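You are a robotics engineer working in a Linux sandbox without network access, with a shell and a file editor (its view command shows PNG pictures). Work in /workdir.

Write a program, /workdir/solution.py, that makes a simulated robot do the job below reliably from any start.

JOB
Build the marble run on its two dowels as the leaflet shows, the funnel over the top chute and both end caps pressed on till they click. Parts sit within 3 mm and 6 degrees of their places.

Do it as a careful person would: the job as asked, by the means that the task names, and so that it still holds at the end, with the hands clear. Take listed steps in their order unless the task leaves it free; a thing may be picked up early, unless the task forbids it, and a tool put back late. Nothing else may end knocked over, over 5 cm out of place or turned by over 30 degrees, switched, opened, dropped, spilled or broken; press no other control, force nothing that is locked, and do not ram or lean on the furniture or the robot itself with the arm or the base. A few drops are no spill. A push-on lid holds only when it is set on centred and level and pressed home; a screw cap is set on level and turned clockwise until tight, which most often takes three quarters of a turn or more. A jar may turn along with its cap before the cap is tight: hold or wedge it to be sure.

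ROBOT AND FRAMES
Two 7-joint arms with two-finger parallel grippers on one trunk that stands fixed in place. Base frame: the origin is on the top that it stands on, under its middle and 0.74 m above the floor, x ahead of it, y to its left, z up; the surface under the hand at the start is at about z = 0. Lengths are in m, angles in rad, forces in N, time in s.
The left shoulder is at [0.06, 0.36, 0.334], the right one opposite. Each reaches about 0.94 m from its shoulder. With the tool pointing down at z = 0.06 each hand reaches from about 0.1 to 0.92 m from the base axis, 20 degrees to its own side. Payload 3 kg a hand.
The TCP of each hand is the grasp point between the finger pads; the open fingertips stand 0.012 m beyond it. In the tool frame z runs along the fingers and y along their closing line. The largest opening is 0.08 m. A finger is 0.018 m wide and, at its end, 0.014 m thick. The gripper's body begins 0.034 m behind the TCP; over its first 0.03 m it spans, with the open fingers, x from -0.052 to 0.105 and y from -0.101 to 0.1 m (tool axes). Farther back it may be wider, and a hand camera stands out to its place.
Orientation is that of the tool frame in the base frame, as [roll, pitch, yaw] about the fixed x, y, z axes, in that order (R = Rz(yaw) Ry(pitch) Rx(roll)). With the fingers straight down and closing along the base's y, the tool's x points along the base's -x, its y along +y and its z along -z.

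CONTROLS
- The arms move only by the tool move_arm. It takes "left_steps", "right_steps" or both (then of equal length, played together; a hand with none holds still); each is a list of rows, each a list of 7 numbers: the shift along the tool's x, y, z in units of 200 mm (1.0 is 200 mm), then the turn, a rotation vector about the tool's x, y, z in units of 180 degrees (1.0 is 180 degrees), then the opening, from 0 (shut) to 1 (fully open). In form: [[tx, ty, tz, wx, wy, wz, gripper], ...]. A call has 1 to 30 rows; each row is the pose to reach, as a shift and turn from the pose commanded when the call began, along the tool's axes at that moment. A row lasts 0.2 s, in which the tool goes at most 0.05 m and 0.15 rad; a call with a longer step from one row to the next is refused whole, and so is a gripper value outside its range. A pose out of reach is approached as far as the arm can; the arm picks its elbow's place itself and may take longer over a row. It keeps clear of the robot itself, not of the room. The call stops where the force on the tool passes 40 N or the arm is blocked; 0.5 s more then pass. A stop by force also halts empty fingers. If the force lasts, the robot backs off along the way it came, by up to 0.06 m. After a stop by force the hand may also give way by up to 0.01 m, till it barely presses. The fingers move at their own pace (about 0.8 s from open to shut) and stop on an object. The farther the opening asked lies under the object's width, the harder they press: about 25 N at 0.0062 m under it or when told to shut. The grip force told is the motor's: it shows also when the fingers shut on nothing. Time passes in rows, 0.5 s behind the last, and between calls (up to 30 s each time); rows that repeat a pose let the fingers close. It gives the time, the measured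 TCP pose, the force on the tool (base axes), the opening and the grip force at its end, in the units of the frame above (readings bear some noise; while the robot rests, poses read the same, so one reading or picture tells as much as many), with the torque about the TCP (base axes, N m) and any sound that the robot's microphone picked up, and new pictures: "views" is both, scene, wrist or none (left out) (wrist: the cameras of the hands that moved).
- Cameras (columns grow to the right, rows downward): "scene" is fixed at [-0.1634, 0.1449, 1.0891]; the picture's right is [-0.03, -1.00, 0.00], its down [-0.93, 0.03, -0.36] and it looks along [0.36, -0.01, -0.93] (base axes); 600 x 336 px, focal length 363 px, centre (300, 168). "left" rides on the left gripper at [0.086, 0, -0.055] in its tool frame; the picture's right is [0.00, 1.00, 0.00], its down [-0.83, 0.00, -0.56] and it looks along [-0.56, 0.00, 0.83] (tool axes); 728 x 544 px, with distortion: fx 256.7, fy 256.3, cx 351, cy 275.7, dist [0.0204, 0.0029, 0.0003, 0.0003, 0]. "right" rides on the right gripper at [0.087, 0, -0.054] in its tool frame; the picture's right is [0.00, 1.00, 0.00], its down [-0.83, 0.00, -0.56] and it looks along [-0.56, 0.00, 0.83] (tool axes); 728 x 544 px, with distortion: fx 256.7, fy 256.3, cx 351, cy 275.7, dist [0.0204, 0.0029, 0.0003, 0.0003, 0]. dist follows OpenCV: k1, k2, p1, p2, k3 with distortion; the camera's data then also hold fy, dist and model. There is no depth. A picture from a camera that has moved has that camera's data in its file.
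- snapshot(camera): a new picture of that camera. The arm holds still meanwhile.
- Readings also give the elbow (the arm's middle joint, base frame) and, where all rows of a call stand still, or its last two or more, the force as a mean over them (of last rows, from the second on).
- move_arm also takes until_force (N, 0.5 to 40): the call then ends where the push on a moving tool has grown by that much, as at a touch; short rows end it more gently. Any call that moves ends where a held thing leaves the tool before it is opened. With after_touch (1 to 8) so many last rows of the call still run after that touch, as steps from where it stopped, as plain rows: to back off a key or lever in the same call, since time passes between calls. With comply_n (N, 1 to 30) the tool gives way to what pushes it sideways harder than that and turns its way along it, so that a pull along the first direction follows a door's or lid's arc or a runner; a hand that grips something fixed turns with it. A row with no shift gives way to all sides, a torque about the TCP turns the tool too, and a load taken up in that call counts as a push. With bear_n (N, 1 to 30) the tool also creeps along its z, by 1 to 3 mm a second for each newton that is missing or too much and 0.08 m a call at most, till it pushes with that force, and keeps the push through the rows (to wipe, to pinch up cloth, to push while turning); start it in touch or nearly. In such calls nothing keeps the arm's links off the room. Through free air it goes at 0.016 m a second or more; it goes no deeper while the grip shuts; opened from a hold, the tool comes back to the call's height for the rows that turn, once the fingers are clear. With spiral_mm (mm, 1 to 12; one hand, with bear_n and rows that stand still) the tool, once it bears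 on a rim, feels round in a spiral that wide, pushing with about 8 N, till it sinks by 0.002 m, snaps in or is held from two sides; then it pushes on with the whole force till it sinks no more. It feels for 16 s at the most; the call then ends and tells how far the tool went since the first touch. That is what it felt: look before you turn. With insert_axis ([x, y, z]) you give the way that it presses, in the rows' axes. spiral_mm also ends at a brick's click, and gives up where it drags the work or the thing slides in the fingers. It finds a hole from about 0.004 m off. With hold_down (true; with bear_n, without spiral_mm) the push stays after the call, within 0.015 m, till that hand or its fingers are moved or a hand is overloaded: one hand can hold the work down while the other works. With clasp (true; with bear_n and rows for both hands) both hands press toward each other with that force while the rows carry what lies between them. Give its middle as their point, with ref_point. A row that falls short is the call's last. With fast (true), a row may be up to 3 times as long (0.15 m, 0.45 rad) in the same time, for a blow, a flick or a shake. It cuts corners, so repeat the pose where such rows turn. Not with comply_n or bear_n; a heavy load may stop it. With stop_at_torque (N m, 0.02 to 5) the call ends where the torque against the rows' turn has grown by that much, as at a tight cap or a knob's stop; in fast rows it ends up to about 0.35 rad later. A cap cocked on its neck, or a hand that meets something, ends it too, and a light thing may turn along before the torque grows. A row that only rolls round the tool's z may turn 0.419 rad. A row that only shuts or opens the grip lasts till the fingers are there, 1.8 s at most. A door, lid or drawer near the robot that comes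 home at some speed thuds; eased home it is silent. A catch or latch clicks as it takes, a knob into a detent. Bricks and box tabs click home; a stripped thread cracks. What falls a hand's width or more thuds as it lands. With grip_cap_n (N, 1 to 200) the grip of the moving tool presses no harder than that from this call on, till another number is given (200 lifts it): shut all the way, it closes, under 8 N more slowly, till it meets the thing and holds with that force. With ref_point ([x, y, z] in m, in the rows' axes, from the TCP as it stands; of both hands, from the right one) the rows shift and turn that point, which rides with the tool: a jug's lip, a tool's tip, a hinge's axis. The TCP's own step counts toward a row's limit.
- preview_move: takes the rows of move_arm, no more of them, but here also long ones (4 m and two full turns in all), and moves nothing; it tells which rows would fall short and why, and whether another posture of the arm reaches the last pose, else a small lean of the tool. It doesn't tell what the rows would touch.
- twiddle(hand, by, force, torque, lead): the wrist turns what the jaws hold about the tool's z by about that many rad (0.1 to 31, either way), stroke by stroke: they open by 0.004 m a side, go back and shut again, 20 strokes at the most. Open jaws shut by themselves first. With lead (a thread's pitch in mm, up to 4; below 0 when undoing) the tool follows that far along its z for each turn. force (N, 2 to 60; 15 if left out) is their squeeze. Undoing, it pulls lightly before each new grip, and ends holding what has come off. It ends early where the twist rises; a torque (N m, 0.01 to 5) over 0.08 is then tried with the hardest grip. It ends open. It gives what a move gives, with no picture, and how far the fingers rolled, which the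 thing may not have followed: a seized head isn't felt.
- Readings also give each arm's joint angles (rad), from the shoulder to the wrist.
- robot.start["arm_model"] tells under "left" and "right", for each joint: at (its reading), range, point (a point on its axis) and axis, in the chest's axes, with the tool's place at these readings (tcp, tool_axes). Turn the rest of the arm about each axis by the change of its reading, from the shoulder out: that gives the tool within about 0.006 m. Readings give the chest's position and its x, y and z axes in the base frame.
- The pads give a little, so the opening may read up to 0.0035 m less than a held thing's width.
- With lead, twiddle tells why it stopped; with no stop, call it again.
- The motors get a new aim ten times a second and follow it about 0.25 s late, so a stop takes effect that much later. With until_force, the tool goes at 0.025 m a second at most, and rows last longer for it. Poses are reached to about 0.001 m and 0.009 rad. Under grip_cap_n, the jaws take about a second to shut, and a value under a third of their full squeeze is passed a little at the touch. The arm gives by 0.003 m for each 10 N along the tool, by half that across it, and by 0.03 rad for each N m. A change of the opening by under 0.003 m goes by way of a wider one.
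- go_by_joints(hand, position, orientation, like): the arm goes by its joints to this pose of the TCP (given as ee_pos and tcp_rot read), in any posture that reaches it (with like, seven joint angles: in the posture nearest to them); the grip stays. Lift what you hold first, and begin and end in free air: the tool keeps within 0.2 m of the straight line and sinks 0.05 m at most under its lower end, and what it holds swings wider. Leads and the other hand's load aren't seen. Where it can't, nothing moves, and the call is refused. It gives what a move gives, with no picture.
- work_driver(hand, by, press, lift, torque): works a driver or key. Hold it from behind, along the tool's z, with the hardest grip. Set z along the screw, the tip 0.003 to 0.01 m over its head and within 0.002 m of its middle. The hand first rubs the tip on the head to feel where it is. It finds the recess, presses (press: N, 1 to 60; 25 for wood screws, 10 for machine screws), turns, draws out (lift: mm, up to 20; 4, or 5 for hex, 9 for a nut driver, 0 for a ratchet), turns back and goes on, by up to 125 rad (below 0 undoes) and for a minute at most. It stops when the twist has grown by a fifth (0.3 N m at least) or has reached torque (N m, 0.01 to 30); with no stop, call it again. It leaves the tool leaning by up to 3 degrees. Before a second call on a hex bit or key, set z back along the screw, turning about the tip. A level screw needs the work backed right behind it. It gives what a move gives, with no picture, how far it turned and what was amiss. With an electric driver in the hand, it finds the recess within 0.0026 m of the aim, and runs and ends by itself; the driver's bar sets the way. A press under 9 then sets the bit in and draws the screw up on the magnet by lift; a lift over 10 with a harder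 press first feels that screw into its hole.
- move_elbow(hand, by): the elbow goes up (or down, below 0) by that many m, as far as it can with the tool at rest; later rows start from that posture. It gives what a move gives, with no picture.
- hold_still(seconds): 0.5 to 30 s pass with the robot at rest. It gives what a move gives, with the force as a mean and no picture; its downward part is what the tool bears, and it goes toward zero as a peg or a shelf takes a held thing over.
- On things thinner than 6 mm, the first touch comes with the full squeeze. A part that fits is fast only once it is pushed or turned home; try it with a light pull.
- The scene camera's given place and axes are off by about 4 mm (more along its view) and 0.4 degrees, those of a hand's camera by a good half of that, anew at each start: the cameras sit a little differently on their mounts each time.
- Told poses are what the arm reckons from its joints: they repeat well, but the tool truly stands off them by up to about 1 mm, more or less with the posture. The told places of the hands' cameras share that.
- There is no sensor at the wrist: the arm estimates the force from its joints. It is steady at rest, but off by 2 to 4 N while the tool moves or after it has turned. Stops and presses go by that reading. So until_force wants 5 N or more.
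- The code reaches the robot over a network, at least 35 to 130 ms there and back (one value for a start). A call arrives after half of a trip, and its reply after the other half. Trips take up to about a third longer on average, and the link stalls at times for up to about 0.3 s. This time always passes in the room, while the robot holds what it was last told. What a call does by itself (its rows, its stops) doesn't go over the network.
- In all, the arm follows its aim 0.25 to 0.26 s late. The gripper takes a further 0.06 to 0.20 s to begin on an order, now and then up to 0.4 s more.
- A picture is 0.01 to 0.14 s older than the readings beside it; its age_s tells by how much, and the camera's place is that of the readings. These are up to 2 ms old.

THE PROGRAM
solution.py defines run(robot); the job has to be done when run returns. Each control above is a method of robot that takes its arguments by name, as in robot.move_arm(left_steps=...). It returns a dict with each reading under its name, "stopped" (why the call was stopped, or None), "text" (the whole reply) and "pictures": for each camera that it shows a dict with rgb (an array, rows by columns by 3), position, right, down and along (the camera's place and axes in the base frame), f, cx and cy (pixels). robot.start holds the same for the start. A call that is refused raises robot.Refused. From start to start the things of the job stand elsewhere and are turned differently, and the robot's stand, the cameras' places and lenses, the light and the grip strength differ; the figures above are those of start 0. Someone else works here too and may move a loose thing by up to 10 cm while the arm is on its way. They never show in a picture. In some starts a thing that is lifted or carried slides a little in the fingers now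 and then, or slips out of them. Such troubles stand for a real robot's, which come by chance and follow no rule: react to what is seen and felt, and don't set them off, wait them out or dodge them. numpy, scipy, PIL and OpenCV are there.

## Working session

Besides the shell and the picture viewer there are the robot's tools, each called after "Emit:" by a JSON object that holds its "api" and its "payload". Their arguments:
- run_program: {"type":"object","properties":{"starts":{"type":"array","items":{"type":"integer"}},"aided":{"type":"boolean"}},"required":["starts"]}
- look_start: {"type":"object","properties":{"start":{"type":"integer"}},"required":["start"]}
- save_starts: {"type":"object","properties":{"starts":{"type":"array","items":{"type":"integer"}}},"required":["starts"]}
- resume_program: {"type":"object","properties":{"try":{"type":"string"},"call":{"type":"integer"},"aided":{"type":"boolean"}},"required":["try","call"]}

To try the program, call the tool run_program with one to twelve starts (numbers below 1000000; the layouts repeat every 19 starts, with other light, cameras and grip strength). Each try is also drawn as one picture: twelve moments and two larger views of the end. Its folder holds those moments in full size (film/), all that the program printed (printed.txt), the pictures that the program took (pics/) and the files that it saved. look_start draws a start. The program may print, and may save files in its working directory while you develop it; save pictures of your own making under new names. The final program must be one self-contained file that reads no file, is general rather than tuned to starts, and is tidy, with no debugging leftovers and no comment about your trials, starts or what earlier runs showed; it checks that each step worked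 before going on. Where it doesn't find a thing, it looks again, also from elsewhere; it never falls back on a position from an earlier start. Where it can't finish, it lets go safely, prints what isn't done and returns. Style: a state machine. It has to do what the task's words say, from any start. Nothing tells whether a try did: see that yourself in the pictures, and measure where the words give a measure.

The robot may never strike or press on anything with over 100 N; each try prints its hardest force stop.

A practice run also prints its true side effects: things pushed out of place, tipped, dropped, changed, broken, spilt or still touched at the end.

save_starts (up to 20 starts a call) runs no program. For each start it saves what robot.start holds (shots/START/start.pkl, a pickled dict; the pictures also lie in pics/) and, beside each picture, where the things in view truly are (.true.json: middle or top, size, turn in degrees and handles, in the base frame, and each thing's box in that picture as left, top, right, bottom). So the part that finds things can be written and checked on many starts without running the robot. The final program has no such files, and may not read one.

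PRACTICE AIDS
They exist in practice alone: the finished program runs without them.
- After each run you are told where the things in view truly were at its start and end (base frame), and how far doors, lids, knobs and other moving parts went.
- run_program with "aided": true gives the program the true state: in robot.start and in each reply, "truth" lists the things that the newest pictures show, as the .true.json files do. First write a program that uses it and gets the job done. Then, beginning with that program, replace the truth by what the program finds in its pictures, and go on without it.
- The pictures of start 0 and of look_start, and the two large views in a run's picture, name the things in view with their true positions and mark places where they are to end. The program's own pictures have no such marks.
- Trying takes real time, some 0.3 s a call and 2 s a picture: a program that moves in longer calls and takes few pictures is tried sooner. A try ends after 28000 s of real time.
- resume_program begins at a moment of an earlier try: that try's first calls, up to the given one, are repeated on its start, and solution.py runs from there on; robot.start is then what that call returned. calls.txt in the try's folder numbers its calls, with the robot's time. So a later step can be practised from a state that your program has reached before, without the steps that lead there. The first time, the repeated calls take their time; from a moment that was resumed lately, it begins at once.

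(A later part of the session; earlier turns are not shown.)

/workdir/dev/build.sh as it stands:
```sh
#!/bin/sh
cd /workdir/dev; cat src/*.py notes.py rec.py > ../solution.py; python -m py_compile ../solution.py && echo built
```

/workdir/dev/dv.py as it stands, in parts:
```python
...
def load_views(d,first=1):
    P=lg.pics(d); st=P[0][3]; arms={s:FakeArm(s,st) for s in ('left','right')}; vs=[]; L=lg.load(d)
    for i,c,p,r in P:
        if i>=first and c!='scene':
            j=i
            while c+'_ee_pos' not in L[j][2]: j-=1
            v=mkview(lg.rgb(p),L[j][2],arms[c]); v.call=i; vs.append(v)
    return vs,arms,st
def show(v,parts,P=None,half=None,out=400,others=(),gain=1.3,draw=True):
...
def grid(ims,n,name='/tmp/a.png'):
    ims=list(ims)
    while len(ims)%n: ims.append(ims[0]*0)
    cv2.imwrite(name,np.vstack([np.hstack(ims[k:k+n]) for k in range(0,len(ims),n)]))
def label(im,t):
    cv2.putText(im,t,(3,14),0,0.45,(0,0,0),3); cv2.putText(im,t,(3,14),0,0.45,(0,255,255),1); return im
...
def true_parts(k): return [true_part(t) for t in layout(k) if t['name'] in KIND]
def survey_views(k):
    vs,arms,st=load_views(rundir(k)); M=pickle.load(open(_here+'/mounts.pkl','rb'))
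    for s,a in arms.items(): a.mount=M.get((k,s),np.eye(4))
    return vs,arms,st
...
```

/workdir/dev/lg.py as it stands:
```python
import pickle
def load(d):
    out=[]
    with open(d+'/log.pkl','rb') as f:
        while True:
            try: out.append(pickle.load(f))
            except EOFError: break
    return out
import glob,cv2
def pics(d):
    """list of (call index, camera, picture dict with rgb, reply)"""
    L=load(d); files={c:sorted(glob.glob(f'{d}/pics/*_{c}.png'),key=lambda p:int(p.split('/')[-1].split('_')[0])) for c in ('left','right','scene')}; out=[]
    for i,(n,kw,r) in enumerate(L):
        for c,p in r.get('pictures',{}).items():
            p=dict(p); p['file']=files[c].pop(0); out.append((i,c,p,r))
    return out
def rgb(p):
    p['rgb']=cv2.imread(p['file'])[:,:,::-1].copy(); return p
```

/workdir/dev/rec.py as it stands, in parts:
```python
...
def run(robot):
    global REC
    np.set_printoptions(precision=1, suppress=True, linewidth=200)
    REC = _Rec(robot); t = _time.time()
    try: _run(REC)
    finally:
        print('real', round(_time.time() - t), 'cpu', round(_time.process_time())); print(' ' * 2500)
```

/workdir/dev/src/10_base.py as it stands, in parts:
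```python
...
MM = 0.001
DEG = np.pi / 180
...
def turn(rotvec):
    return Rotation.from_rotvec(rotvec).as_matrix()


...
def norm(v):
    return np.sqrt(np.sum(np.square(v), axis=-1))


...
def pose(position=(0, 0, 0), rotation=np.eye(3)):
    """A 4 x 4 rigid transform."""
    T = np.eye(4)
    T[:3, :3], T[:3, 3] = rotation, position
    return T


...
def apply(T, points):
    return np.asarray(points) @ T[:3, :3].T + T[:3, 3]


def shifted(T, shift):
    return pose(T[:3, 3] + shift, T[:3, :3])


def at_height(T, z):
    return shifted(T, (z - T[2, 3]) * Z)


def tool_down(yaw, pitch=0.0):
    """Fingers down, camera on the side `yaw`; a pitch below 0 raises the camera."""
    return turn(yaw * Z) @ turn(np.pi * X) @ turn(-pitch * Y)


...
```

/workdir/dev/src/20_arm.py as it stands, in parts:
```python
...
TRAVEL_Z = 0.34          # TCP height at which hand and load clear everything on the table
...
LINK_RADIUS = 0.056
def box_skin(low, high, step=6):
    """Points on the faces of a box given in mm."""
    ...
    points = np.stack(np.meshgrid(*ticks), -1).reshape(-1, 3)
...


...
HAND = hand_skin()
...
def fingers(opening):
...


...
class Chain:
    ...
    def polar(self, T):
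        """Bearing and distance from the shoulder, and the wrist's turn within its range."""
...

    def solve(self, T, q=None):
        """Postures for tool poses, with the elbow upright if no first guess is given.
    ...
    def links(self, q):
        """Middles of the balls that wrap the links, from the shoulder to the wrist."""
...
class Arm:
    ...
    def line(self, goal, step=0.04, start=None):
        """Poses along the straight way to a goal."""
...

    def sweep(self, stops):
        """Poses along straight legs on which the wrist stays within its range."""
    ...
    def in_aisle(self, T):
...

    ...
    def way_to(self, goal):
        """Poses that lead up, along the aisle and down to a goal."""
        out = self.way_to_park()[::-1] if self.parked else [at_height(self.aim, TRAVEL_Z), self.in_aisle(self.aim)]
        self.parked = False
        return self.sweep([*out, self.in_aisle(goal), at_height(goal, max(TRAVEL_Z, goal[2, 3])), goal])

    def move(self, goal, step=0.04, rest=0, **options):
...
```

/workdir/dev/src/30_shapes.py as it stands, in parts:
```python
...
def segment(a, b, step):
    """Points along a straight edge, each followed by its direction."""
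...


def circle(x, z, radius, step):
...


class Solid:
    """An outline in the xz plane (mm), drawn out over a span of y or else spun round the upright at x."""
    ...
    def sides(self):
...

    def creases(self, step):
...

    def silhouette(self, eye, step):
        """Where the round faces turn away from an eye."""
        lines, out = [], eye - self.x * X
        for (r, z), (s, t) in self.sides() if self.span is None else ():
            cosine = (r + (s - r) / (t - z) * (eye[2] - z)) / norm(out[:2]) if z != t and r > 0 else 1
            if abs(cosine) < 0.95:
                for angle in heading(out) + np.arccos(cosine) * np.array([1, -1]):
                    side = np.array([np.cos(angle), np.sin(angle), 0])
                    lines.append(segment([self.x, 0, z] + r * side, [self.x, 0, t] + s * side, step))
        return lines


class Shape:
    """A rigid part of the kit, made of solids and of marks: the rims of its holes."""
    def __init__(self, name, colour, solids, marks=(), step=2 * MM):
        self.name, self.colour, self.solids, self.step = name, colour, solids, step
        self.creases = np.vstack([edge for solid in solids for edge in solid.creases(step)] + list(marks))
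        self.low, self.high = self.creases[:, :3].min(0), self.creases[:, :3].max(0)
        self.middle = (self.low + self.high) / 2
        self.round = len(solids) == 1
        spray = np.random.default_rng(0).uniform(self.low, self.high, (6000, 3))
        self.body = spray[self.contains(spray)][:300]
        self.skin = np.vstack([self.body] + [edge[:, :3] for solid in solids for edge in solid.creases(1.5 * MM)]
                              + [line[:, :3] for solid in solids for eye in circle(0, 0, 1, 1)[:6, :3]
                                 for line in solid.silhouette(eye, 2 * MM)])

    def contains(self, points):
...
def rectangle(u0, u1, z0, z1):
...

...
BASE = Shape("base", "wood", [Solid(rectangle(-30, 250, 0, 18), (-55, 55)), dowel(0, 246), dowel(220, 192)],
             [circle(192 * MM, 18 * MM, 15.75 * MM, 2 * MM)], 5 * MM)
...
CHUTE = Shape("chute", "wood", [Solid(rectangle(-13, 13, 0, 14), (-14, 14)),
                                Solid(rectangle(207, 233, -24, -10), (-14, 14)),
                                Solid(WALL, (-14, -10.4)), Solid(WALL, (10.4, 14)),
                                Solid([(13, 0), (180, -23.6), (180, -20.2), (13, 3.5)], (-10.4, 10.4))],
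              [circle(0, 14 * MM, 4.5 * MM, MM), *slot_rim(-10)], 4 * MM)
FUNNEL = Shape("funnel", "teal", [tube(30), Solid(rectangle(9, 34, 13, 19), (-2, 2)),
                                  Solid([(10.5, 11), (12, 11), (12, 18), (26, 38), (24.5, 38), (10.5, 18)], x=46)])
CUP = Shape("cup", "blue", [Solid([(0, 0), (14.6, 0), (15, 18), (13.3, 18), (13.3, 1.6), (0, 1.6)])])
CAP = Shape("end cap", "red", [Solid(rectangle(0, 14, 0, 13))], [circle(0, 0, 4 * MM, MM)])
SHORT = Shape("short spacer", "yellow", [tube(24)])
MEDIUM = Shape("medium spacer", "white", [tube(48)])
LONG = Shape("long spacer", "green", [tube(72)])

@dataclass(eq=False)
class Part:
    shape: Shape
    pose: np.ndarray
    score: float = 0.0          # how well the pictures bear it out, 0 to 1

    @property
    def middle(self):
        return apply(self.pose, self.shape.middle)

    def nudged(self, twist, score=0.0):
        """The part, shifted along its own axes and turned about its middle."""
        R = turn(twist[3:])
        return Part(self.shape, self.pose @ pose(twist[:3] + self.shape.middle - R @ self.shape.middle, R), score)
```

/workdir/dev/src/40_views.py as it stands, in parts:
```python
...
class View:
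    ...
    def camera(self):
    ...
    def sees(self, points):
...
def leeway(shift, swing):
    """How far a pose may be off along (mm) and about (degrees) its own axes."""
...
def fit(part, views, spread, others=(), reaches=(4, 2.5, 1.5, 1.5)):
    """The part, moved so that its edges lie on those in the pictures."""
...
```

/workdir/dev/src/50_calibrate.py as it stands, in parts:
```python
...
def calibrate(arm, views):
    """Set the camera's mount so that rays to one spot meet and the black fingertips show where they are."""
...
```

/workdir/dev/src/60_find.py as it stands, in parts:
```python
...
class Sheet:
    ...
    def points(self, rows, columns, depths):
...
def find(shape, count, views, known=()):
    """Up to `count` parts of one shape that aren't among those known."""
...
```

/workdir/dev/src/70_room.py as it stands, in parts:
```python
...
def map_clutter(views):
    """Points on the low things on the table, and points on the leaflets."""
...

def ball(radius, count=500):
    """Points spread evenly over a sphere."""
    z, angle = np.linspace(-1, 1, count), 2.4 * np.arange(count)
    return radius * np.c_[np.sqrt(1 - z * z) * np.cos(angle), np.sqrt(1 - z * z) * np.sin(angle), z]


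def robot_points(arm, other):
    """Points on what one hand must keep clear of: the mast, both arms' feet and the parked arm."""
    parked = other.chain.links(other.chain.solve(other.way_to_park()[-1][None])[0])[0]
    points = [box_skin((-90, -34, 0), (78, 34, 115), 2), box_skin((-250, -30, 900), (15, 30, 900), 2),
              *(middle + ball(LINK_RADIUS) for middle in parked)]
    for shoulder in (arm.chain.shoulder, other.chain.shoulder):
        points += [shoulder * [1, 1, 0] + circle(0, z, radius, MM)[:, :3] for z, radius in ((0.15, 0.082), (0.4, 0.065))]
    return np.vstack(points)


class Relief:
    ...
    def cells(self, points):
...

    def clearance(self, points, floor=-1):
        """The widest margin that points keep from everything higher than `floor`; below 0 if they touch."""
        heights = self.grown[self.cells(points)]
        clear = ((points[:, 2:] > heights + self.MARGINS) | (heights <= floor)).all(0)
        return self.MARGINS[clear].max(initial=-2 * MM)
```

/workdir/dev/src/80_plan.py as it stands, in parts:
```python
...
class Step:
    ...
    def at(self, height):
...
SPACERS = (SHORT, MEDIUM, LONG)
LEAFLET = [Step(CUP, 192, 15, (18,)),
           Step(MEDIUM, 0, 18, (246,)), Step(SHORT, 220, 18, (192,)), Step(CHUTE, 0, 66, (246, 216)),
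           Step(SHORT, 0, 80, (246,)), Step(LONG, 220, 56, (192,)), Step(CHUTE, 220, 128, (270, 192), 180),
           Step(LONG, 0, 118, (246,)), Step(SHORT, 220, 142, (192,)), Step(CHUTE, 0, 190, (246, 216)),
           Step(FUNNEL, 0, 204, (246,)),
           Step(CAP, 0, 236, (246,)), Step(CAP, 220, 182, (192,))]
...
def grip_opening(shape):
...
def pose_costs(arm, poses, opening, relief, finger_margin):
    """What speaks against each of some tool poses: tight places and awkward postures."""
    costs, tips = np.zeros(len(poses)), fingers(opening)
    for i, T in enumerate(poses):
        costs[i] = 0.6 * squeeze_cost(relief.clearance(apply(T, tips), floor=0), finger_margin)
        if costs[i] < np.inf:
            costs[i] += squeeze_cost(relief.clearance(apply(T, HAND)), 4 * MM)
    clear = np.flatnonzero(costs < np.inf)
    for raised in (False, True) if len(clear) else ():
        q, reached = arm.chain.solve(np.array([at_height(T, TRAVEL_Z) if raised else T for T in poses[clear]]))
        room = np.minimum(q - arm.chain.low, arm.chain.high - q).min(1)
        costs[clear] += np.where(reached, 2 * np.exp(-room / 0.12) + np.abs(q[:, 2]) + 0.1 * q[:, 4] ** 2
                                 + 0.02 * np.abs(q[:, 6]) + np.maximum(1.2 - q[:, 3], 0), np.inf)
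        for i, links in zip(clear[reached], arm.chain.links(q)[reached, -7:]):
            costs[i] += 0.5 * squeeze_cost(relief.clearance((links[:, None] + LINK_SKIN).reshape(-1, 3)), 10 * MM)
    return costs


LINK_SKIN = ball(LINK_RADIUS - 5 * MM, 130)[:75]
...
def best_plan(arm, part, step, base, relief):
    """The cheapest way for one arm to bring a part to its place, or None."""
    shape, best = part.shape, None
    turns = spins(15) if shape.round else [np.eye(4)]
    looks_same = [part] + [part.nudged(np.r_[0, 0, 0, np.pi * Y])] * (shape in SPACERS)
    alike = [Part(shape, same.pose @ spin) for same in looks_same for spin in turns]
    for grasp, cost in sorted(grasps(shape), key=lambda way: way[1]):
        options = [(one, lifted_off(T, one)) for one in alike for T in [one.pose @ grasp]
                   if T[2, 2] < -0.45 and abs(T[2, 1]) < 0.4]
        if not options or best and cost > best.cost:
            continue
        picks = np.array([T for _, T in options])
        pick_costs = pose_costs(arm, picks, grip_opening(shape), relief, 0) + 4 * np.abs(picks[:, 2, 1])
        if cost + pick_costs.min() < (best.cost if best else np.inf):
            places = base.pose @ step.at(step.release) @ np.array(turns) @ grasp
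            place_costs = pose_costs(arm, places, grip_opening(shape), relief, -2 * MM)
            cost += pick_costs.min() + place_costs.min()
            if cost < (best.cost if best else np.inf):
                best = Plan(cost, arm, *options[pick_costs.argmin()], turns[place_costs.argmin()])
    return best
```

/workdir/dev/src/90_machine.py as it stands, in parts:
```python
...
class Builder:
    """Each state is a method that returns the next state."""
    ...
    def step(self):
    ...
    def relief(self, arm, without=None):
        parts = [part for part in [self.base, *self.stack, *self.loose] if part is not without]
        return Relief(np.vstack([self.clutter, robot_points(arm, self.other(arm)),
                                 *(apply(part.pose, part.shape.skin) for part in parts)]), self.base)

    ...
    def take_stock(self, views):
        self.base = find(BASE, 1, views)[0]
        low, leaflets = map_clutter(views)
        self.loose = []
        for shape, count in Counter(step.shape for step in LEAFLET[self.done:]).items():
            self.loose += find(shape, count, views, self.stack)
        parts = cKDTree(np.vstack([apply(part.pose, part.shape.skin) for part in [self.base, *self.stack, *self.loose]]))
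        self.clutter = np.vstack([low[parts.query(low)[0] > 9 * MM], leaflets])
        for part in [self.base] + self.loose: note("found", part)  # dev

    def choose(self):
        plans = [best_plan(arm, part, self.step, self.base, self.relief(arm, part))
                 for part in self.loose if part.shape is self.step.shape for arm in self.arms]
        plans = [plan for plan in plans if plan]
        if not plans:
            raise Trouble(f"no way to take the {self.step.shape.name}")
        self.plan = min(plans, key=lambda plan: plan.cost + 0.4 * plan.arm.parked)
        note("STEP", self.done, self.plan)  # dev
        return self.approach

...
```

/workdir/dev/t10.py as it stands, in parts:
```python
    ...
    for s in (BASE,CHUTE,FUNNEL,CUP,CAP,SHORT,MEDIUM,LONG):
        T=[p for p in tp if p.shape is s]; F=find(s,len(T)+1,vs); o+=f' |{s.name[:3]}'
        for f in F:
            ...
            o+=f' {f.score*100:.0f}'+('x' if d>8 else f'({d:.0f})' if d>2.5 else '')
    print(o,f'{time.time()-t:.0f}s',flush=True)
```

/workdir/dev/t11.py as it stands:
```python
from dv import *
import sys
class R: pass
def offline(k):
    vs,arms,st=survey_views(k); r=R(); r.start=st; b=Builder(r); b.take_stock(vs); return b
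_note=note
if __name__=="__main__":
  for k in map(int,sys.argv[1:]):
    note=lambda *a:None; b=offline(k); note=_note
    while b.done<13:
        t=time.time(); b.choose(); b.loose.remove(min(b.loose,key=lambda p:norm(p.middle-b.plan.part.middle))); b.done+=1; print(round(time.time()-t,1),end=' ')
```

```bash
cd /workdir/dev; python - <<'E'
import re
def sub(f,a,b):
    s=open(f).read(); assert a in s,(f,a); open(f,'w').write(s.replace(a,b,1))
sub('src/80_plan.py',"relief, -2 * MM)","relief, (2 if shape is CUP else -2) * MM)")
sub('src/80_plan.py',"relief.clearance(apply(T, tips), floor=0)","relief.clearance(apply(T, tips), floor=0.02 * (finger_margin != 0))")
sub('src/20_arm.py',"""        return self.sweep([*out, self.in_aisle(goal), at_height(goal, max(TRAVEL_Z, goal[2, 3])), goal])
""","""        over = at_height(goal, max(TRAVEL_Z, goal[2, 3]))
        return self.sweep([*out, self.in_aisle(goal), over]) + [over] + self.line(goal, 0.025, over)
""")
sub('rec.py',"""    finally:
""","""    except Exception:
        import traceback, sys; traceback.print_exc(limit=-3, file=sys.stdout)
    finally:
""")
E
cat > pr.sh <<'E'
#!/bin/bash
# pr.sh run-prefix [grep -v pattern]
for d in /workdir/runs/$1*; do echo "== $(basename $d)"; grep -v '^ *$' $d/printed.txt | grep -v -E "^  File|^    |^Traceback|\] found|${2:-ZZZZ}" | cut -c1-${W:-220}; done
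E
chmod +x pr.sh; cat >> dv.py <<'E'
def sub(f,a,b):
    s=open(f).read(); assert s.count(a)==1,(f,a,s.count(a)); open(f,'w').write(s.replace(a,b,1))
E
./build.sh;  timeout 500 python t11.py 4 5 6 2>&1 | grep -v -E 'found|^  '
```

```text
built
[] STEP 0 left cup cost 9.5 pick [265  19  21] yaw 0 pitch -27 grasp [ 0  0 20] yaw 0 pitch -27 spin -30
0.8 [] STEP 1 left medium spacer cost 2.5 pick [ 196 -242   39] yaw 75 pitch 0 grasp [ 0  0 39] yaw 0 pitch 0 spin -120
0.6 [] STEP 2 left short spacer cost 2.8 pick [470 -27  18] yaw 150 pitch 10 grasp [ 0  0 17] yaw 0 pitch 10 spin -150
1.4 [] STEP 3 left chute cost 8.8 pick [365 295  37] yaw 12 pitch -10 grasp [115   0   1] yaw 180 pitch -10 spin 0
1.7 [] STEP 4 left short spacer cost 5.3 pick [ 143 -223   17] yaw 30 pitch 10 grasp [ 0  0 17] yaw 360 pitch 10 spin 75
0.9 [] STEP 5 left long spacer cost 0.2 pick [ 287 -137   67] yaw 90 pitch 0 grasp [ 0  0 63] yaw 0 pitch -0 spin -150
0.8 [] STEP 6 left chute cost 1.1 pick [350 341  37] yaw 192 pitch -20 grasp [120   0   0] yaw 0 pitch -20 spin 0
0.6 [] STEP 7 right long spacer cost 0.9 pick [488 -83  64] yaw 210 pitch 0 grasp [ 0  0 63] yaw 0 pitch 0 spin -30
0.5 [] STEP 8 left short spacer cost 3.8 pick [ 308 -220   20] yaw 120 pitch -10 grasp [ 0  0 17] yaw 0 pitch -10 spin -150
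0.8 [] STEP 9 left chute cost 13.7 pick [188 234  17] yaw 265 pitch 7 grasp [150   0  -4] yaw 180 pitch 0 spin 0
0.2 [] STEP 10 right funnel cost 3.7 pick [ 184 -106   25] yaw 288 pitch -20 grasp [ 0  0 23] yaw 345 pitch -35 spin 0
2.0 [] STEP 11 right end cap cost 0.8 pick [250 148  14] yaw 180 pitch 0 grasp [ 0  0 14] yaw 0 pitch -0 spin -15
1.3 [] STEP 12 right end cap cost 2.3 pick [152 -40  14] yaw 315 pitch -0 grasp [ 0  0 14] yaw 0 pitch -0 spin 0
Traceback (most recent call last):
dv.Trouble: no way to take the cup
```

Emit:
{"api": "run_program", "payload": {"starts": [23,4], "aided": true}}

```text
start 23: the program ran to its end; ended at 85 s after 24 calls; force stops 0; side effects: none; picture: runs/013_start23/film.png
truly, at the start (base frame, m): catch cup middle [0.265, 0.019, 0.009], turned -37.0 degrees; short spacer middle [0.307, -0.22, 0.016], turned -79.0 degrees; medium spacer middle [0.196, -0.242, 0.024], turned -110.0 degrees; marble chute middle [0.361, 0.343, 0.034], turned -168.0 degrees; short spacer middle [0.143, -0.223, 0.012], turned 177.0 degrees; long spacer middle [0.488, -0.083, 0.036], turned -155.0 degrees; marble chute middle [0.37, 0.296, 0.034], turned -168.0 degrees; short spacer middle [0.47, -0.027, 0.012], turned -138.0 degrees; long spacer middle [0.287, -0.137, 0.04], turned -176.0 degrees; marble chute middle [0.185, 0.194, 0.013], turned 85.0 degrees; marble funnel middle [0.2, -0.131, 0.014], turned -56.0 degrees; red end cap middle [0.25, 0.148, 0.007], turned 153.0 degrees; red end cap middle [0.152, -0.04, 0.007], turned -68.0 degrees; marble run leaflet middle [0.629, 0.045, 0.133], turned -90.0 degrees; marble run base middle [0.365, 0.045, 0.123], turned -90.0 degrees; chute rest middle [0.37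, 0.296, 0.022], turned -78.0 degrees
truly, at the end (base frame, m): catch cup middle [0.265, 0.019, 0.009], turned -37.0 degrees; short spacer middle [0.307, -0.22, 0.016], turned -79.0 degrees; medium spacer middle [0.196, -0.242, 0.024], turned -110.0 degrees; marble chute middle [0.361, 0.343, 0.034], turned -168.0 degrees; short spacer middle [0.143, -0.223, 0.012], turned 177.0 degrees; long spacer middle [0.488, -0.083, 0.036], turned -155.0 degrees; marble chute middle [0.37, 0.296, 0.034], turned -168.0 degrees; short spacer middle [0.47, -0.027, 0.012], turned -138.0 degrees; long spacer middle [0.287, -0.137, 0.04], turned -176.0 degrees; marble chute middle [0.185, 0.194, 0.013], turned 85.0 degrees; marble funnel middle [0.2, -0.131, 0.014], turned -56.0 degrees; red end cap middle [0.25, 0.148, 0.007], turned 153.0 degrees; red end cap middle [0.152, -0.04, 0.007], turned -68.0 degrees; long rail middle [0.365, -0.343, 0.027], turned 0.0 degrees; long rail middle [0.365, -0.309, 0.027], turned 0.0 degrees; end rail middle [0.365, -0.377, 0.02], turned 0.0 degrees

start 4: the program ran to its end; ended at 81 s after 24 calls; force stops 0; side effects: none; picture: runs/013_start4/film.png
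truly, at the start (base frame, m): catch cup middle [0.266, 0.018, 0.009], turned -37.0 degrees; short spacer middle [0.307, -0.22, 0.016], turned -79.0 degrees; medium spacer middle [0.196, -0.242, 0.024], turned -110.0 degrees; marble chute middle [0.361, 0.343, 0.034], turned -168.0 degrees; short spacer middle [0.143, -0.223, 0.012], turned 177.0 degrees; long spacer middle [0.488, -0.083, 0.036], turned -155.0 degrees; marble chute middle [0.371, 0.296, 0.034], turned -168.0 degrees; short spacer middle [0.47, -0.027, 0.012], turned -138.0 degrees; long spacer middle [0.287, -0.137, 0.04], turned -176.0 degrees; marble chute middle [0.185, 0.194, 0.013], turned 85.0 degrees; marble funnel middle [0.2, -0.131, 0.014], turned -56.0 degrees; red end cap middle [0.25, 0.148, 0.007], turned 153.0 degrees; red end cap middle [0.152, -0.04, 0.007], turned -68.0 degrees; marble run leaflet middle [0.629, 0.045, 0.133], turned -90.0 degrees; marble run base middle [0.365, 0.045, 0.123], turned -90.0 degrees; spacer rack middle [0.365, -0.185, 0.015], turned -90.0 degrees
truly, at the end (base frame, m): catch cup middle [0.266, 0.018, 0.009], turned -37.0 degrees; short spacer middle [0.307, -0.22, 0.016], turned -79.0 degrees; medium spacer middle [0.196, -0.242, 0.024], turned -110.0 degrees; marble chute middle [0.361, 0.343, 0.034], turned -168.0 degrees; short spacer middle [0.143, -0.223, 0.012], turned 177.0 degrees; long spacer middle [0.488, -0.083, 0.036], turned -155.0 degrees; marble chute middle [0.371, 0.296, 0.034], turned -168.0 degrees; short spacer middle [0.47, -0.027, 0.012], turned -138.0 degrees; long spacer middle [0.287, -0.137, 0.04], turned -176.0 degrees; marble chute middle [0.185, 0.194, 0.013], turned 85.0 degrees; marble funnel middle [0.2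, -0.131, 0.014], turned -56.0 degrees; red end cap middle [0.25, 0.148, 0.007], turned 153.0 degrees; red end cap middle [0.152, -0.04, 0.007], turned -68.0 degrees; long rail middle [0.365, -0.343, 0.027], turned 0.0 degrees; long rail middle [0.365, -0.309, 0.027], turned 0.0 degrees; end rail middle [0.365, -0.377, 0.02], turned 0.0 degrees
```

```bash
cd /workdir/dev; ./pr.sh 013
```

```text
== 013_start23
<run_path>.Trouble: no way to take the cup
real 87 cpu 16
== 013_start4
<run_path>.Trouble: no way to take the cup
real 88 cpu 15
```

```bash
cd /workdir/dev; cat >> dv.py <<'E'
SHAPES=[BASE,CHUTE,FUNNEL,CUP,CAP,SHORT,MEDIUM,LONG]
class R_: pass
def new_survey_dir(k):
    for d in sorted(glob.glob(f'{_here}/../runs/*_start*')):
        n,s=os.path.basename(d).split('_start')
        if int(n)>=12 and s.isdigit() and int(s)%19==k and len(glob.glob(d+'/pics/*.png'))>=18: return d
def offline(k,fresh=False):
    """a Builder with the true parts of a layout and the mapped clutter"""
    f=f'{_here}/cache/clutter{k}.pkl'; os.makedirs(_here+'/cache',exist_ok=True); tp=true_parts(k)
    if fresh or not os.path.exists(f):
        d=new_survey_dir(k)
        if d:
            vs,arms,st=load_views(d); vs=vs[:15]
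            for a in arms.values(): calibrate(a,[v for v in vs if v.arm is a])
        else: vs,arms,st=survey_views(k)
        low,leaf=map_clutter(vs); fun=find(FUNNEL,1,vs); st=dict(st); st['pictures']={}
        pickle.dump((low,leaf,st,[p.pose for p in fun]),open(f,'wb'))
    low,leaf,st,fun=pickle.load(open(f,'rb'))
    r=R_(); r.start=st; b=Builder(r); b.base=[p for p in tp if p.shape is BASE][0]; b.loose=[]
    for p in tp:
        if p.shape is FUNNEL and fun: p.pose=fun[0]
        if p.shape is not BASE and not any(norm(p.middle-o.middle)<.005 for o in b.loose): b.loose.append(p)
    parts=cKDTree(np.vstack([apply(p.pose,p.shape.skin) for p in tp]))
    b.clutter=np.vstack([low[parts.query(low)[0]>9*MM],leaf]); return b
E
cat > t12.py <<'E'
from dv import *
import sys
b=offline(int(sys.argv[1])); step=b.step; op=grip_opening(CUP)
part=[p for p in b.loose if p.shape is CUP][0]
for name,P0 in (('place',b.base.pose@step.at(step.release)),('pick',part.pose)):
  for arm in b.arms:
    rel=b.relief(arm,part); print(name,arm.side)
    for pitch in (-45,-35,-27,-20,-10,0,10,20,27):
        o=f'{pitch:4d}'
        for yaw in range(0,360,15):
            T=pose(P0[:3,3]+.02*Z,tool_down(yaw*DEG,pitch*DEG)); h=rel.clearance(apply(T,HAND)); f=rel.clearance(apply(T,fingers(op)),.02)
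            if min(h,f)<0: continue
            q,ok=arm.chain.solve(T[None]); l=rel.clearance((arm.chain.links(q)[0,-7:,None]+LINK_SKIN).reshape(-1,3))
            q2,ok2=arm.chain.solve(at_height(T,TRAVEL_Z)[None]); l2=rel.clearance((arm.chain.links(q2)[0,-7:,None]+LINK_SKIN).reshape(-1,3))
            o+=f' {yaw}:h{h*1000:.0f}f{f*1000:.0f}'+(f'l{l*1000:.0f}' if ok[0] else 'X')+(f'/{l2*1000:.0f}' if ok2[0] else '/X')
        print(o)
E
python t12.py 0
```

```text
place left
 -45
 -35
 -27 225:h6f0l14/28 240:h2f4l20/28 300:h2f2l28/28 315:h6f0l28/28
 -20 225:h6f0l10/28 240:h2f4l14/28 300:h2f2l28/28 315:h6f0l28/28
 -10
   0
  10
  20
  27
place right
 -45
 -35
 -27 225:h6f0l-2/28 240:h2f4l2/28 300:h2f2l4/28 315:h6f0l4/28
 -20 225:h6f0l0/28 240:h2f4l0/28 300:h2f2l0/28 315:h6f0l0/28
 -10
   0
  10
  20
  27
pick left
 -45
 -35
 -27
 -20
 -10
   0
  10
  20
  27
pick right
 -45
 -35
 -27
 -20
 -10
   0
  10
  20
  27
```

```bash
cd /workdir/dev; cat > t13.py <<'E'
from dv import *
vs,arms,st=load_views('../runs/012_start19'); vs=vs[:15]
for a in arms.values(): calibrate(a,[v for v in vs if v.arm is a])
P=np.array([.05,-.0,.06]); ims=[]
box=Part(Shape('b','red',[Solid(rectangle(-90,78,0,115),(-34,34))]),np.eye(4))
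for v in vs:
    if v.sees(P[None])[0]: ims.append(label(show(v,[box],P,.14,500),str(np.round(v.camera[:3,3],2))))
grid(ims[:6],3)
E
python t13.py
```

```text
(no output)
```

View /tmp/a.png

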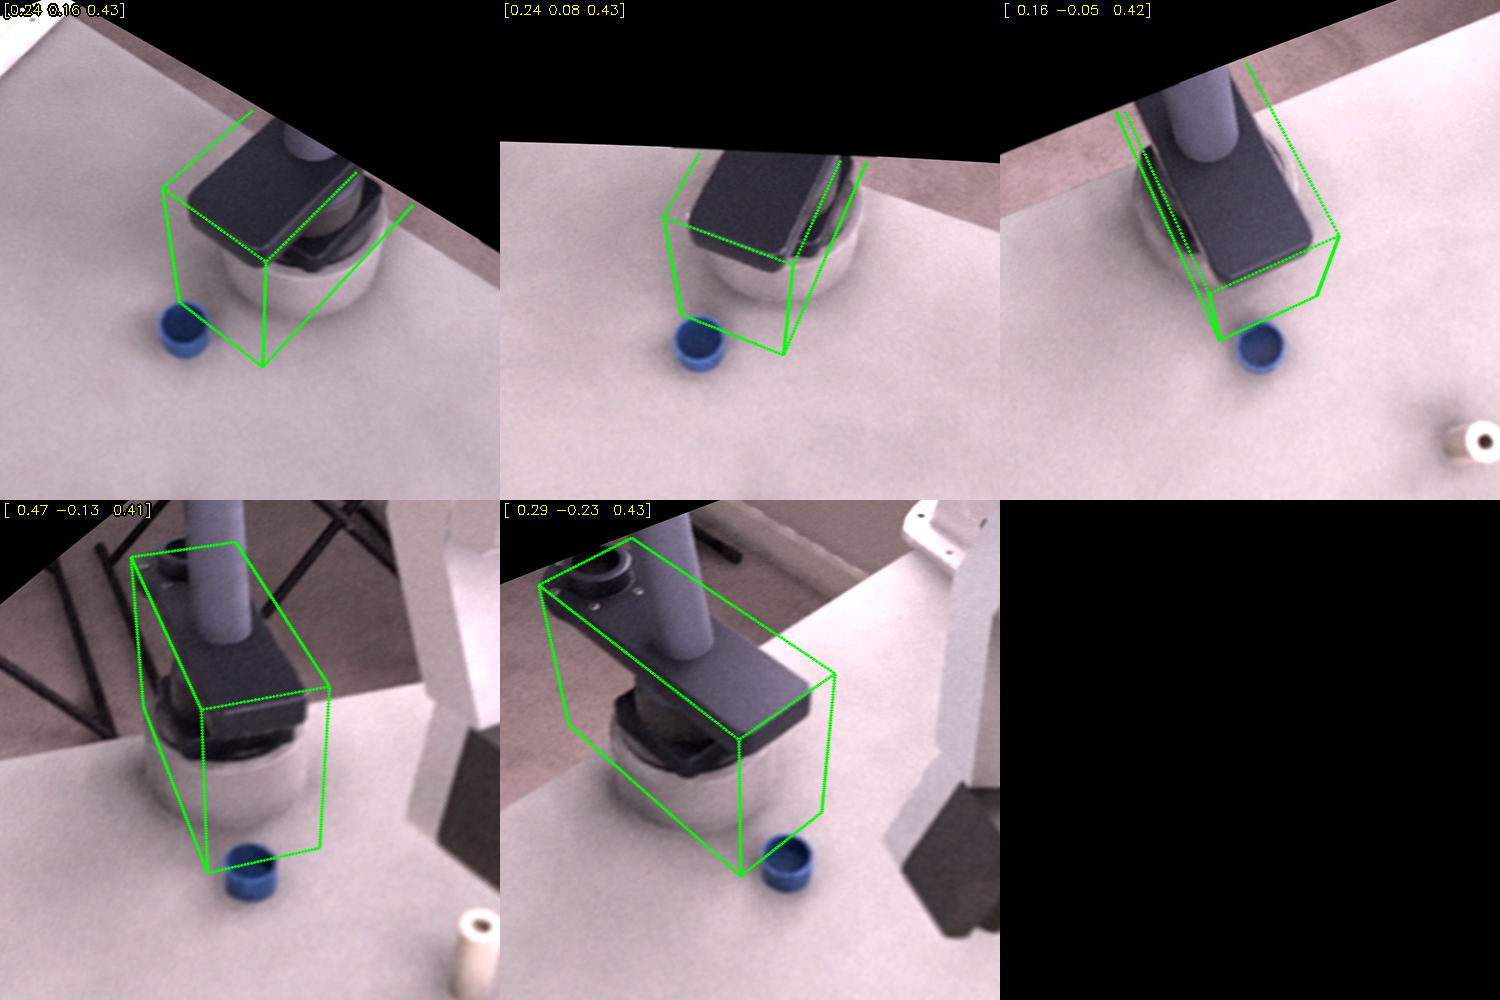

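```bash
cd /workdir/dev; cat > t13.py <<'E'
from dv import *
for d in ('012_start19','013_start4','012_start21'):
  vs,arms,st=load_views('../runs/'+d); vs=vs[:15]
  for a in arms.values(): calibrate(a,[v for v in vs if v.arm is a])
  P=np.array([.05,-.0,.06]); ims=[]; vs=[v for v in vs if v.sees(P[None])[0]]; R=[]
  for w in (24,25,26,27,28):
    for th in (12,15,18,20):
        box=Part(Shape('b','wood',[Solid(rectangle(-75,75,108-th,108),(-w,w))]*2),np.eye(4))
        f=fit(box,vs,leeway(4,0),reaches=(6,4,2.5,1.5)); R.append((f.score,w,th,f))
  R.sort(key=lambda r:-r[0]); print([(round(s,2),w,th,np.round(f.pose[:3,3]*1000,1)) for s,w,th,f in R[:3]])
grid([show(v,[R[0][3]],P,.1,300) for v in vs][:5],5)
E
python t13.py
```

```text
[(np.float64(0.52), 25, 20, array([-2.9, -0.4, -0.2])), (np.float64(0.51), 25, 18, array([-1.8, -0.6, -0.4])), (np.float64(0.5), 26, 18, array([-1.8, -0.2, -0.7]))]
[(np.float64(0.51), 25, 20, array([-2.5, -0.3,  0.6])), (np.float64(0.5), 26, 18, array([-2.7,  0.2, -0.3])), (np.float64(0.49), 26, 20, array([-2.7,  0.2,  0.2]))]
[(np.float64(0.5), 26, 18, array([-1.6,  0.3, -1.7])), (np.float64(0.48), 26, 15, array([-1.4,  0. , -2.3])), (np.float64(0.48), 25, 20, array([-1.4,  0.3,  0.1]))]
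```

View /tmp/a.png

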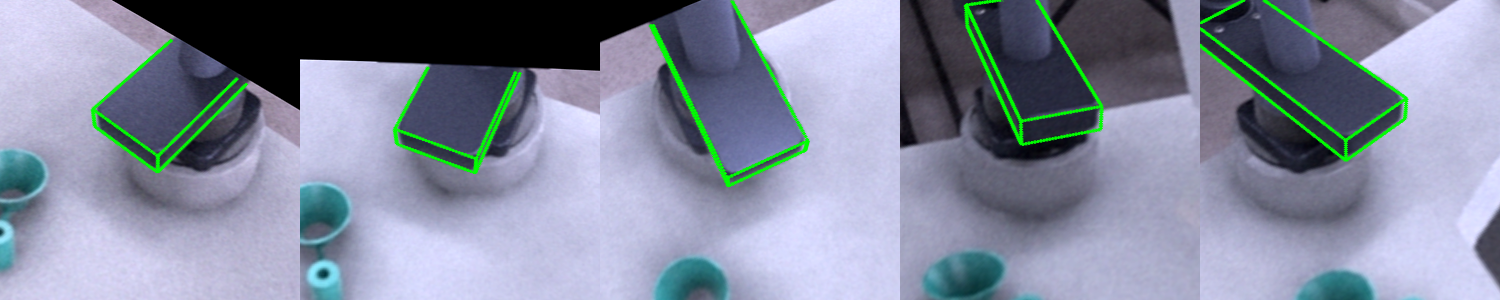

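```bash
cd /workdir/dev; python - <<'E'
from dv import sub
s=open('src/80_plan.py').read()
head=s[:s.index('@dataclass\nclass Plan')]
open('src/80_plan.py','w').write(head+'''@dataclass
class Plan:
    cost: float
    arm: Arm
    part: Part
    pick: np.ndarray        # the tool's pose for taking the part
    goal: np.ndarray        # the part's pose where it is let go


def spins(step):
    return np.array([pose(rotation=turn(angle * DEG * Z)) for angle in np.arange(0, 360, step)])


def grip_width(shape):
    return {CUP: 30, CAP: 28, CHUTE: 28}.get(shape, 20) * MM


def grip_opening(shape):
    return grip_width(shape) + (5.5 if shape is CHUTE else 8) * MM


@cache
def grasps(shape):
    """Ways to hold a part: the tool's pose in the part's frame, and a cost."""
    def hold(x, z, yaw, pitch, cost):
        return pose(np.array([x, 0, z]) * MM, tool_down(yaw * DEG, pitch * DEG)), cost

    pitches = (0, -7, 7, -14, 14, -21, 21, -29, 29, -37, 37, -45, 45, -60, 60, -75, 75, -90, 90)
    if shape is CHUTE:      # best with the camera raised over one end, so that it sees that hole
        ways = [hold(x, 17 - 0.141 * x, yaw, pitch, cost) for out, pitch, cost in (
            (100, -20, 0), (100, -25, 0.2), (92, -25, 0.4), (92, -30, 0.6), (80, -30, 1), (110, -25, 0.6),
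            (103, -15, 1), (115, -10, 2.5), (130, 0, 3), (150, 0, 3.5), (135, 12, 4), (150, 20, 5))
            for x, yaw in ((out, 180), (220 - out, 0))]
    elif shape is FUNNEL:   # best with the bowl in front of the camera
        ways = [hold(0, 21, yaw, pitch, abs(pitch + 10) / 40 + abs(yaw) / 90)
                for yaw in range(-180, 180, 15) for pitch in (-45, -35, -25, -10, 0, 15, 30)]
    elif shape is CUP:      # a little off its middle, to keep the fingers from the dowel beside the recess
        ways = [hold(-2, 18, 0, pitch, abs(pitch) / 60) for pitch in pitches]
    else:
        z = {CAP: 13, SHORT: 15}.get(shape, shape.high[2] / MM - 14)
        ways = [hold(0, z, 0, pitch, abs(pitch) / 30) for pitch in pitches]
    skin = cKDTree(shape.skin)
    return sorted(((G, cost) for G, cost in ways if skin.query(apply(G, HAND))[0].min() > 6 * MM
                   and skin.query(apply(G, fingers(grip_opening(shape))))[0].min() > 2.5 * MM), key=lambda way: way[1])


def squeeze_cost(clearance, least):
    return np.inf if clearance < least - 1e-6 else 8 * np.exp((least - clearance) / (4 * MM))


def pose_costs(arm, poses, opening, relief, finger_margin):
    """What speaks against each of some tool poses: tight places and awkward postures."""
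    costs, tips = np.zeros(len(poses)), fingers(opening)
    for i, T in enumerate(poses):
        costs[i] = 0.5 * squeeze_cost(relief.clearance(apply(T, tips), sideways=True), finger_margin)
        if costs[i] < np.inf:
            costs[i] += squeeze_cost(relief.clearance(apply(T, HAND)), 2 * MM)
    clear = np.flatnonzero(costs < np.inf)
    for raised in (False, True) if len(clear) else ():
        q, reached = arm.chain.solve(np.array([at_height(T, TRAVEL_Z) if raised else T for T in poses[clear]]))
        room = np.minimum(q - arm.chain.low, arm.chain.high - q).min(1)
        costs[clear] += np.where(reached, 2 * np.exp(-room / 0.12) + np.abs(q[:, 2]) + 0.1 * q[:, 4] ** 2
                                 + np.maximum(1.2 - q[:, 3], 0), np.inf)
        for i, links in zip(clear[reached], arm.chain.links(q)[reached, -7:]):
            costs[i] += squeeze_cost(relief.clearance((links[:, None] + LINK_SKIN).reshape(-1, 3)), 6 * MM)
    return costs


LINK_SKIN = ball(LINK_RADIUS - 4 * MM, 260)[:150]


def lowest(T, points):
    return (points @ T[2, :3]).min() + T[2, 3]


def lifted_off(T, part):
    """A grasp, raised as far as the fingertips need to stay off what the part rests on."""
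    floor = max(lowest(part.pose, part.shape.skin), 0)
    return shifted(T, max(floor + 1.5 * MM - lowest(T, fingers(grip_opening(part.shape))), 0) * Z)


def best_plan(arm, part, relief, goals, finger_margin):
    """The cheapest way for one arm to bring a part to one of the goals that suit each grasp, or None."""
    shape, best = part.shape, None
    looks_same = [part] + [part.nudged(np.r_[0, 0, 0, np.pi * Y])] * (shape in SPACERS)
    alike = [Part(shape, same.pose @ spin) for same in looks_same for spin in spins(10 if shape.round else 360)]
    for grasp, cost in grasps(shape):
        limit = best.cost if best else np.inf
        options = [(one, lifted_off(T, one)) for one in alike for T in [one.pose @ grasp]
                   if cost < limit and T[2, 2] < -0.45 and abs(T[2, 1]) < 0.4]
        if not options:
            continue
        picks = np.array([T for _, T in options])
        pick_costs = cost + pose_costs(arm, picks, grip_opening(shape), relief, 0) + 4 * np.abs(picks[:, 2, 1])
        if pick_costs.min() >= limit:
            continue
        ends, end_costs = goals(grasp)
        twists = [arm.chain.polar(T)[2] for T in (picks, ends @ grasp)]
        costs = pick_costs[:, None] + end_costs + 0.3 * np.abs(np.subtract.outer(*twists)) \\
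            + pose_costs(arm, ends @ grasp, grip_opening(shape), relief, finger_margin)
        i, j = np.unravel_index(costs.argmin(), costs.shape)
        if costs[i, j] < limit:
            best = Plan(costs[i, j], arm, *options[i], ends[j])
    return best


def direct_plan(arm, part, relief, base, step):
    ends = base.pose @ step.at(step.release) @ spins({CUP: 7.5}.get(part.shape, 15) if part.shape.round else 360)
    return best_plan(arm, part, relief, lambda grasp: (ends, 0), 2 * MM if part.shape is CUP else -np.inf)
''')
sub('src/70_room.py','''    def clearance(self, points, floor=-1):
        """The widest margin that points keep from everything higher than `floor`; below 0 if they touch."""
        heights = self.grown[self.cells(points)]
        clear = ((points[:, 2:] > heights + self.MARGINS) | (heights <= floor)).all(0)
''','''    def clearance(self, points, sideways=False):
        """The widest margin that points keep from everything, or only to their sides; below 0 if they touch."""
        clear = (points[:, 2:] > self.grown[self.cells(points)] + (-1.5 * MM if sideways else self.MARGINS)).all(0)
''')
sub('src/70_room.py',"box_skin((-90, -34, 0), (78, 34, 115), 2), box_skin((-250, -30, 900), (15, 30, 900), 2),",
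 "box_skin((-90, -26, 108), (73, 26, 108), 2), box_skin((-250, -20, 900), (15, 20, 900), 2),\n              circle(0, 0.06, 0.052, MM)[:, :3],")
sub('src/90_machine.py',"best_plan(arm, part, self.step, self.base, self.relief(arm, part))","direct_plan(arm, part, self.relief(arm, part), self.base, self.step)")
sub('src/90_machine.py','''        parts = cKDTree(np.vstack([apply(part.pose, part.shape.skin) for part in [self.base, *self.stack, *self.loose]]))
        self.clutter = np.vstack([low[parts.query(low)[0] > 9 * MM], leaflets])
''','''        self.clutter = np.vstack([apart_from(low, [self.base, *self.stack, *self.loose]), leaflets])
''')
sub('src/70_room.py','''def ball(''','''def apart_from(points, parts):
    """The points that belong to none of some parts."""
    return points[cKDTree(np.vstack([part.skin for part in parts])).query(points)[0] > 9 * MM]


def ball(''')
sub('src/90_machine.py',"*(apply(part.pose, part.shape.skin) for part in parts)]","*(part.skin for part in parts)]")
sub('src/30_shapes.py','''    def nudged(self, twist''','''    @property
    def skin(self):
        return apply(self.pose, self.shape.skin)

    def nudged(self, twist''')
sub('src/30_shapes.py','''        self.skin = np.vstack([self.body] + [edge[:, :3] for solid in solids for edge in solid.creases(1.5 * MM)]
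                              + [line[:, :3] for solid in solids for eye in circle(0, 0, 1, 1)[:6, :3]
                                 for line in solid.silhouette(eye, 2 * MM)])
''','''        self.skin = np.vstack([line[:, :3] for solid in solids for line in solid.creases(MM) + solid.hatching(2 * MM)])
''')
sub('src/30_shapes.py','''    def silhouette(''','''    def hatching(self, step):
        """Lines that cover the faces swept by the outline."""
        outline = np.vstack([segment([u, 0, v], [s, 0, t], step) for (u, v), (s, t) in self.sides()])[:, [0, 2]]
        return [circle(self.x, z, u, step) if self.span is None else segment(*([u, y, z] for y in self.span), step)
                for u, z in outline]

    def silhouette(''')
sub('dv.py','''    parts=cKDTree(np.vstack([apply(p.pose,p.shape.skin) for p in tp]))
    b.clutter=np.vstack([low[parts.query(low)[0]>9*MM],leaf]); return b''','''    b.clutter=np.vstack([apart_from(low,tp),leaf]); return b''')
E
cat > t14.py <<'E'
# cost of each part at its earliest and latest step
from dv import *
import sys
for k in map(int,sys.argv[1:]):
    b=offline(k); o=f'{k:2d}'; t=time.time()
    for s in SHAPES[1:]:
        steps=[i for i,x in enumerate(LEAFLET) if x.shape is s]; o+=f' |{s.name[:3]}'
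        for p in [p for p in b.loose if p.shape is s]:
            cs=[]
            for i in steps if s is CHUTE else sorted({steps[0],steps[-1]}):
                b.done=i; pl=[direct_plan(a,p,b.relief(a,p),b.base,b.step) for a in b.arms]; cs.append(min([x.cost for x in pl if x] or [np.inf]))
            o+=' '+'/'.join('X' if c==np.inf else f'{c:.0f}' for c in cs)
            if np.inf in cs: o+=str(tuple(int(v) for v in (p.middle-b.base.middle*[1,1,0])*1000)).replace(' ','')
    print(o,f'{time.time()-t:.0f}s',flush=True)
E
export OMP_NUM_THREADS=1 OPENBLAS_NUM_THREADS=1; (python t14.py 0 1 2 3 4 5 6 7 8 > /tmp/o1 2>&1 &  python t14.py 10 12 13 14 15 16 17 18 9 > /tmp/o2 2>&1; wait); cat /tmp/o1 /tmp/o2
```

```text
 0 |chu 2/4/2 11/10/12 21/17/X(10,191,34) |fun 3 |cup X(-271,-108,9) |end 9/9 4/4 |sho 1/1 6/10 0/0 |med 0 |lon X/X(232,-246,36) X/X(221,-305,36) 17s
 1 |chu 20/14/20 14/8/13 X/X/X(15,179,34) |fun 4 |cup 6 |end 6/6 0/0 |sho 1/6 X/X(195,-261,9) 1/1 |med 0 |lon X/X(206,-239,36) 0/0 13s
 2 |chu 4/11/4 8/5/6 14/9/14 |fun 3 |cup 6 |end X/X(103,-28,7) 0/0 |sho 3/10 7/12 2/12 |med 1 |lon 0/0 0/0 16s
 3 |chu 7/7/6 9/8/8 12/8/9 |fun 4 |cup 14 |end 11/11 3/1 |sho 7/7 9/9 2/2 |med 1 |lon 1/1 X/X(234,-253,36) 19s
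 4 |chu 9/6/9 9/7/7 5/1/4 |fun 3 |cup 6 |end 0/0 1/1 |sho 4/4 6/6 2/X(104,-72,12) |med 1 |lon 0/1 0/0 20s
 5 |chu 3/2/2 9/6/7 18/17/X(0,192,34) |fun 4 |cup 7 |end 0/0 0/0 |sho 5/5 5/5 X/X(112,-300,12) |med 0 |lon 1/1 0/1 14s
 6 |chu 9/16/8 8/7/6 8/6/9 |fun 5 |cup 6 |end X/X(113,47,7) 0/0 |sho 1/1 3/13 1/9 |med 3 |lon 0/0 0/0 17s
 7 |chu 17/11/16 10/11/10 15/12/14 |fun 3 |cup 9 |end 0/0 0/0 |sho 1/1 6/6 1/1 |med 1 |lon 6/6 0/1 14s
 8 |chu 7/11/3 15/X/X(-19,226,34) 10/8/9 |fun 5 |cup 7 |end 6/6 1/1 |sho 10/X(120,-133,12) 0/0 0/0 |med 1 |lon 0/1 0/0 15s
10 |chu 8/11/7 13/10/13 17/11/18 |fun 4 |cup 31 |end 1/1 2/2 |sho 6/6 1/1 1/1 |med 1 |lon 0/1 0/0 17s
12 |chu 9/5/8 10/9/11 17/11/18 |fun 6 |cup 10 |end 0/0 0/0 |sho 1/1 1/1 0/1 |med 1 |lon 0/0 1/1 19s
13 |chu 9/7/9 8/5/6 15/10/15 |fun X(-65,-273,15) |cup 16 |end 0/0 0/0 |sho 2/9 0/0 3/6 |med 0 |lon 2/2 0/0 17s
14 |chu 8/7/6 8/5/6 10/5/8 |fun 4 |cup 6 |end 1/1 0/0 |sho 0/0 1/1 4/X(104,-71,12) |med 1 |lon X/X(217,-290,36) 0/0 21s
15 |chu 13/7/13 8/7/6 8/6/6 |fun 6 |cup 6 |end 1/1 1/1 |sho 9/X(129,-113,12) 3/4 0/0 |med 0 |lon 0/1 1/1 17s
16 |chu 10/9/9 19/16/18 13/13/11 |fun 6 |cup 19 |end 1/1 1/0 |sho 9/X(106,97,12) 1/1 3/3 |med X(223,-263,24) |lon 0/2 1/1 17s
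17 |chu 17/11/16 17/18/17 20/X/X(-31,223,34) |fun 2 |cup X(124,61,9) |end 6/6 1/1 |sho 4/4 0/0 7/7 |med 0 |lon 0/0 0/0 13s
18 |chu 14/9/14 4/1/4 5/0/4 |fun 3 |cup 8 |end 0/0 0/0 |sho 6/6 6/9 1/9 |med X(186,-263,24) |lon 0/0 1/2 18s
 9 |chu 13/15/12 11/24/X(-15,228,34) 14/15/20 |fun 8 |cup 9 |end 1/1 1/1 |sho 1/1 6/X(125,-85,12) 2/2 |med 2 |lon 0/1 0/1 18s
```

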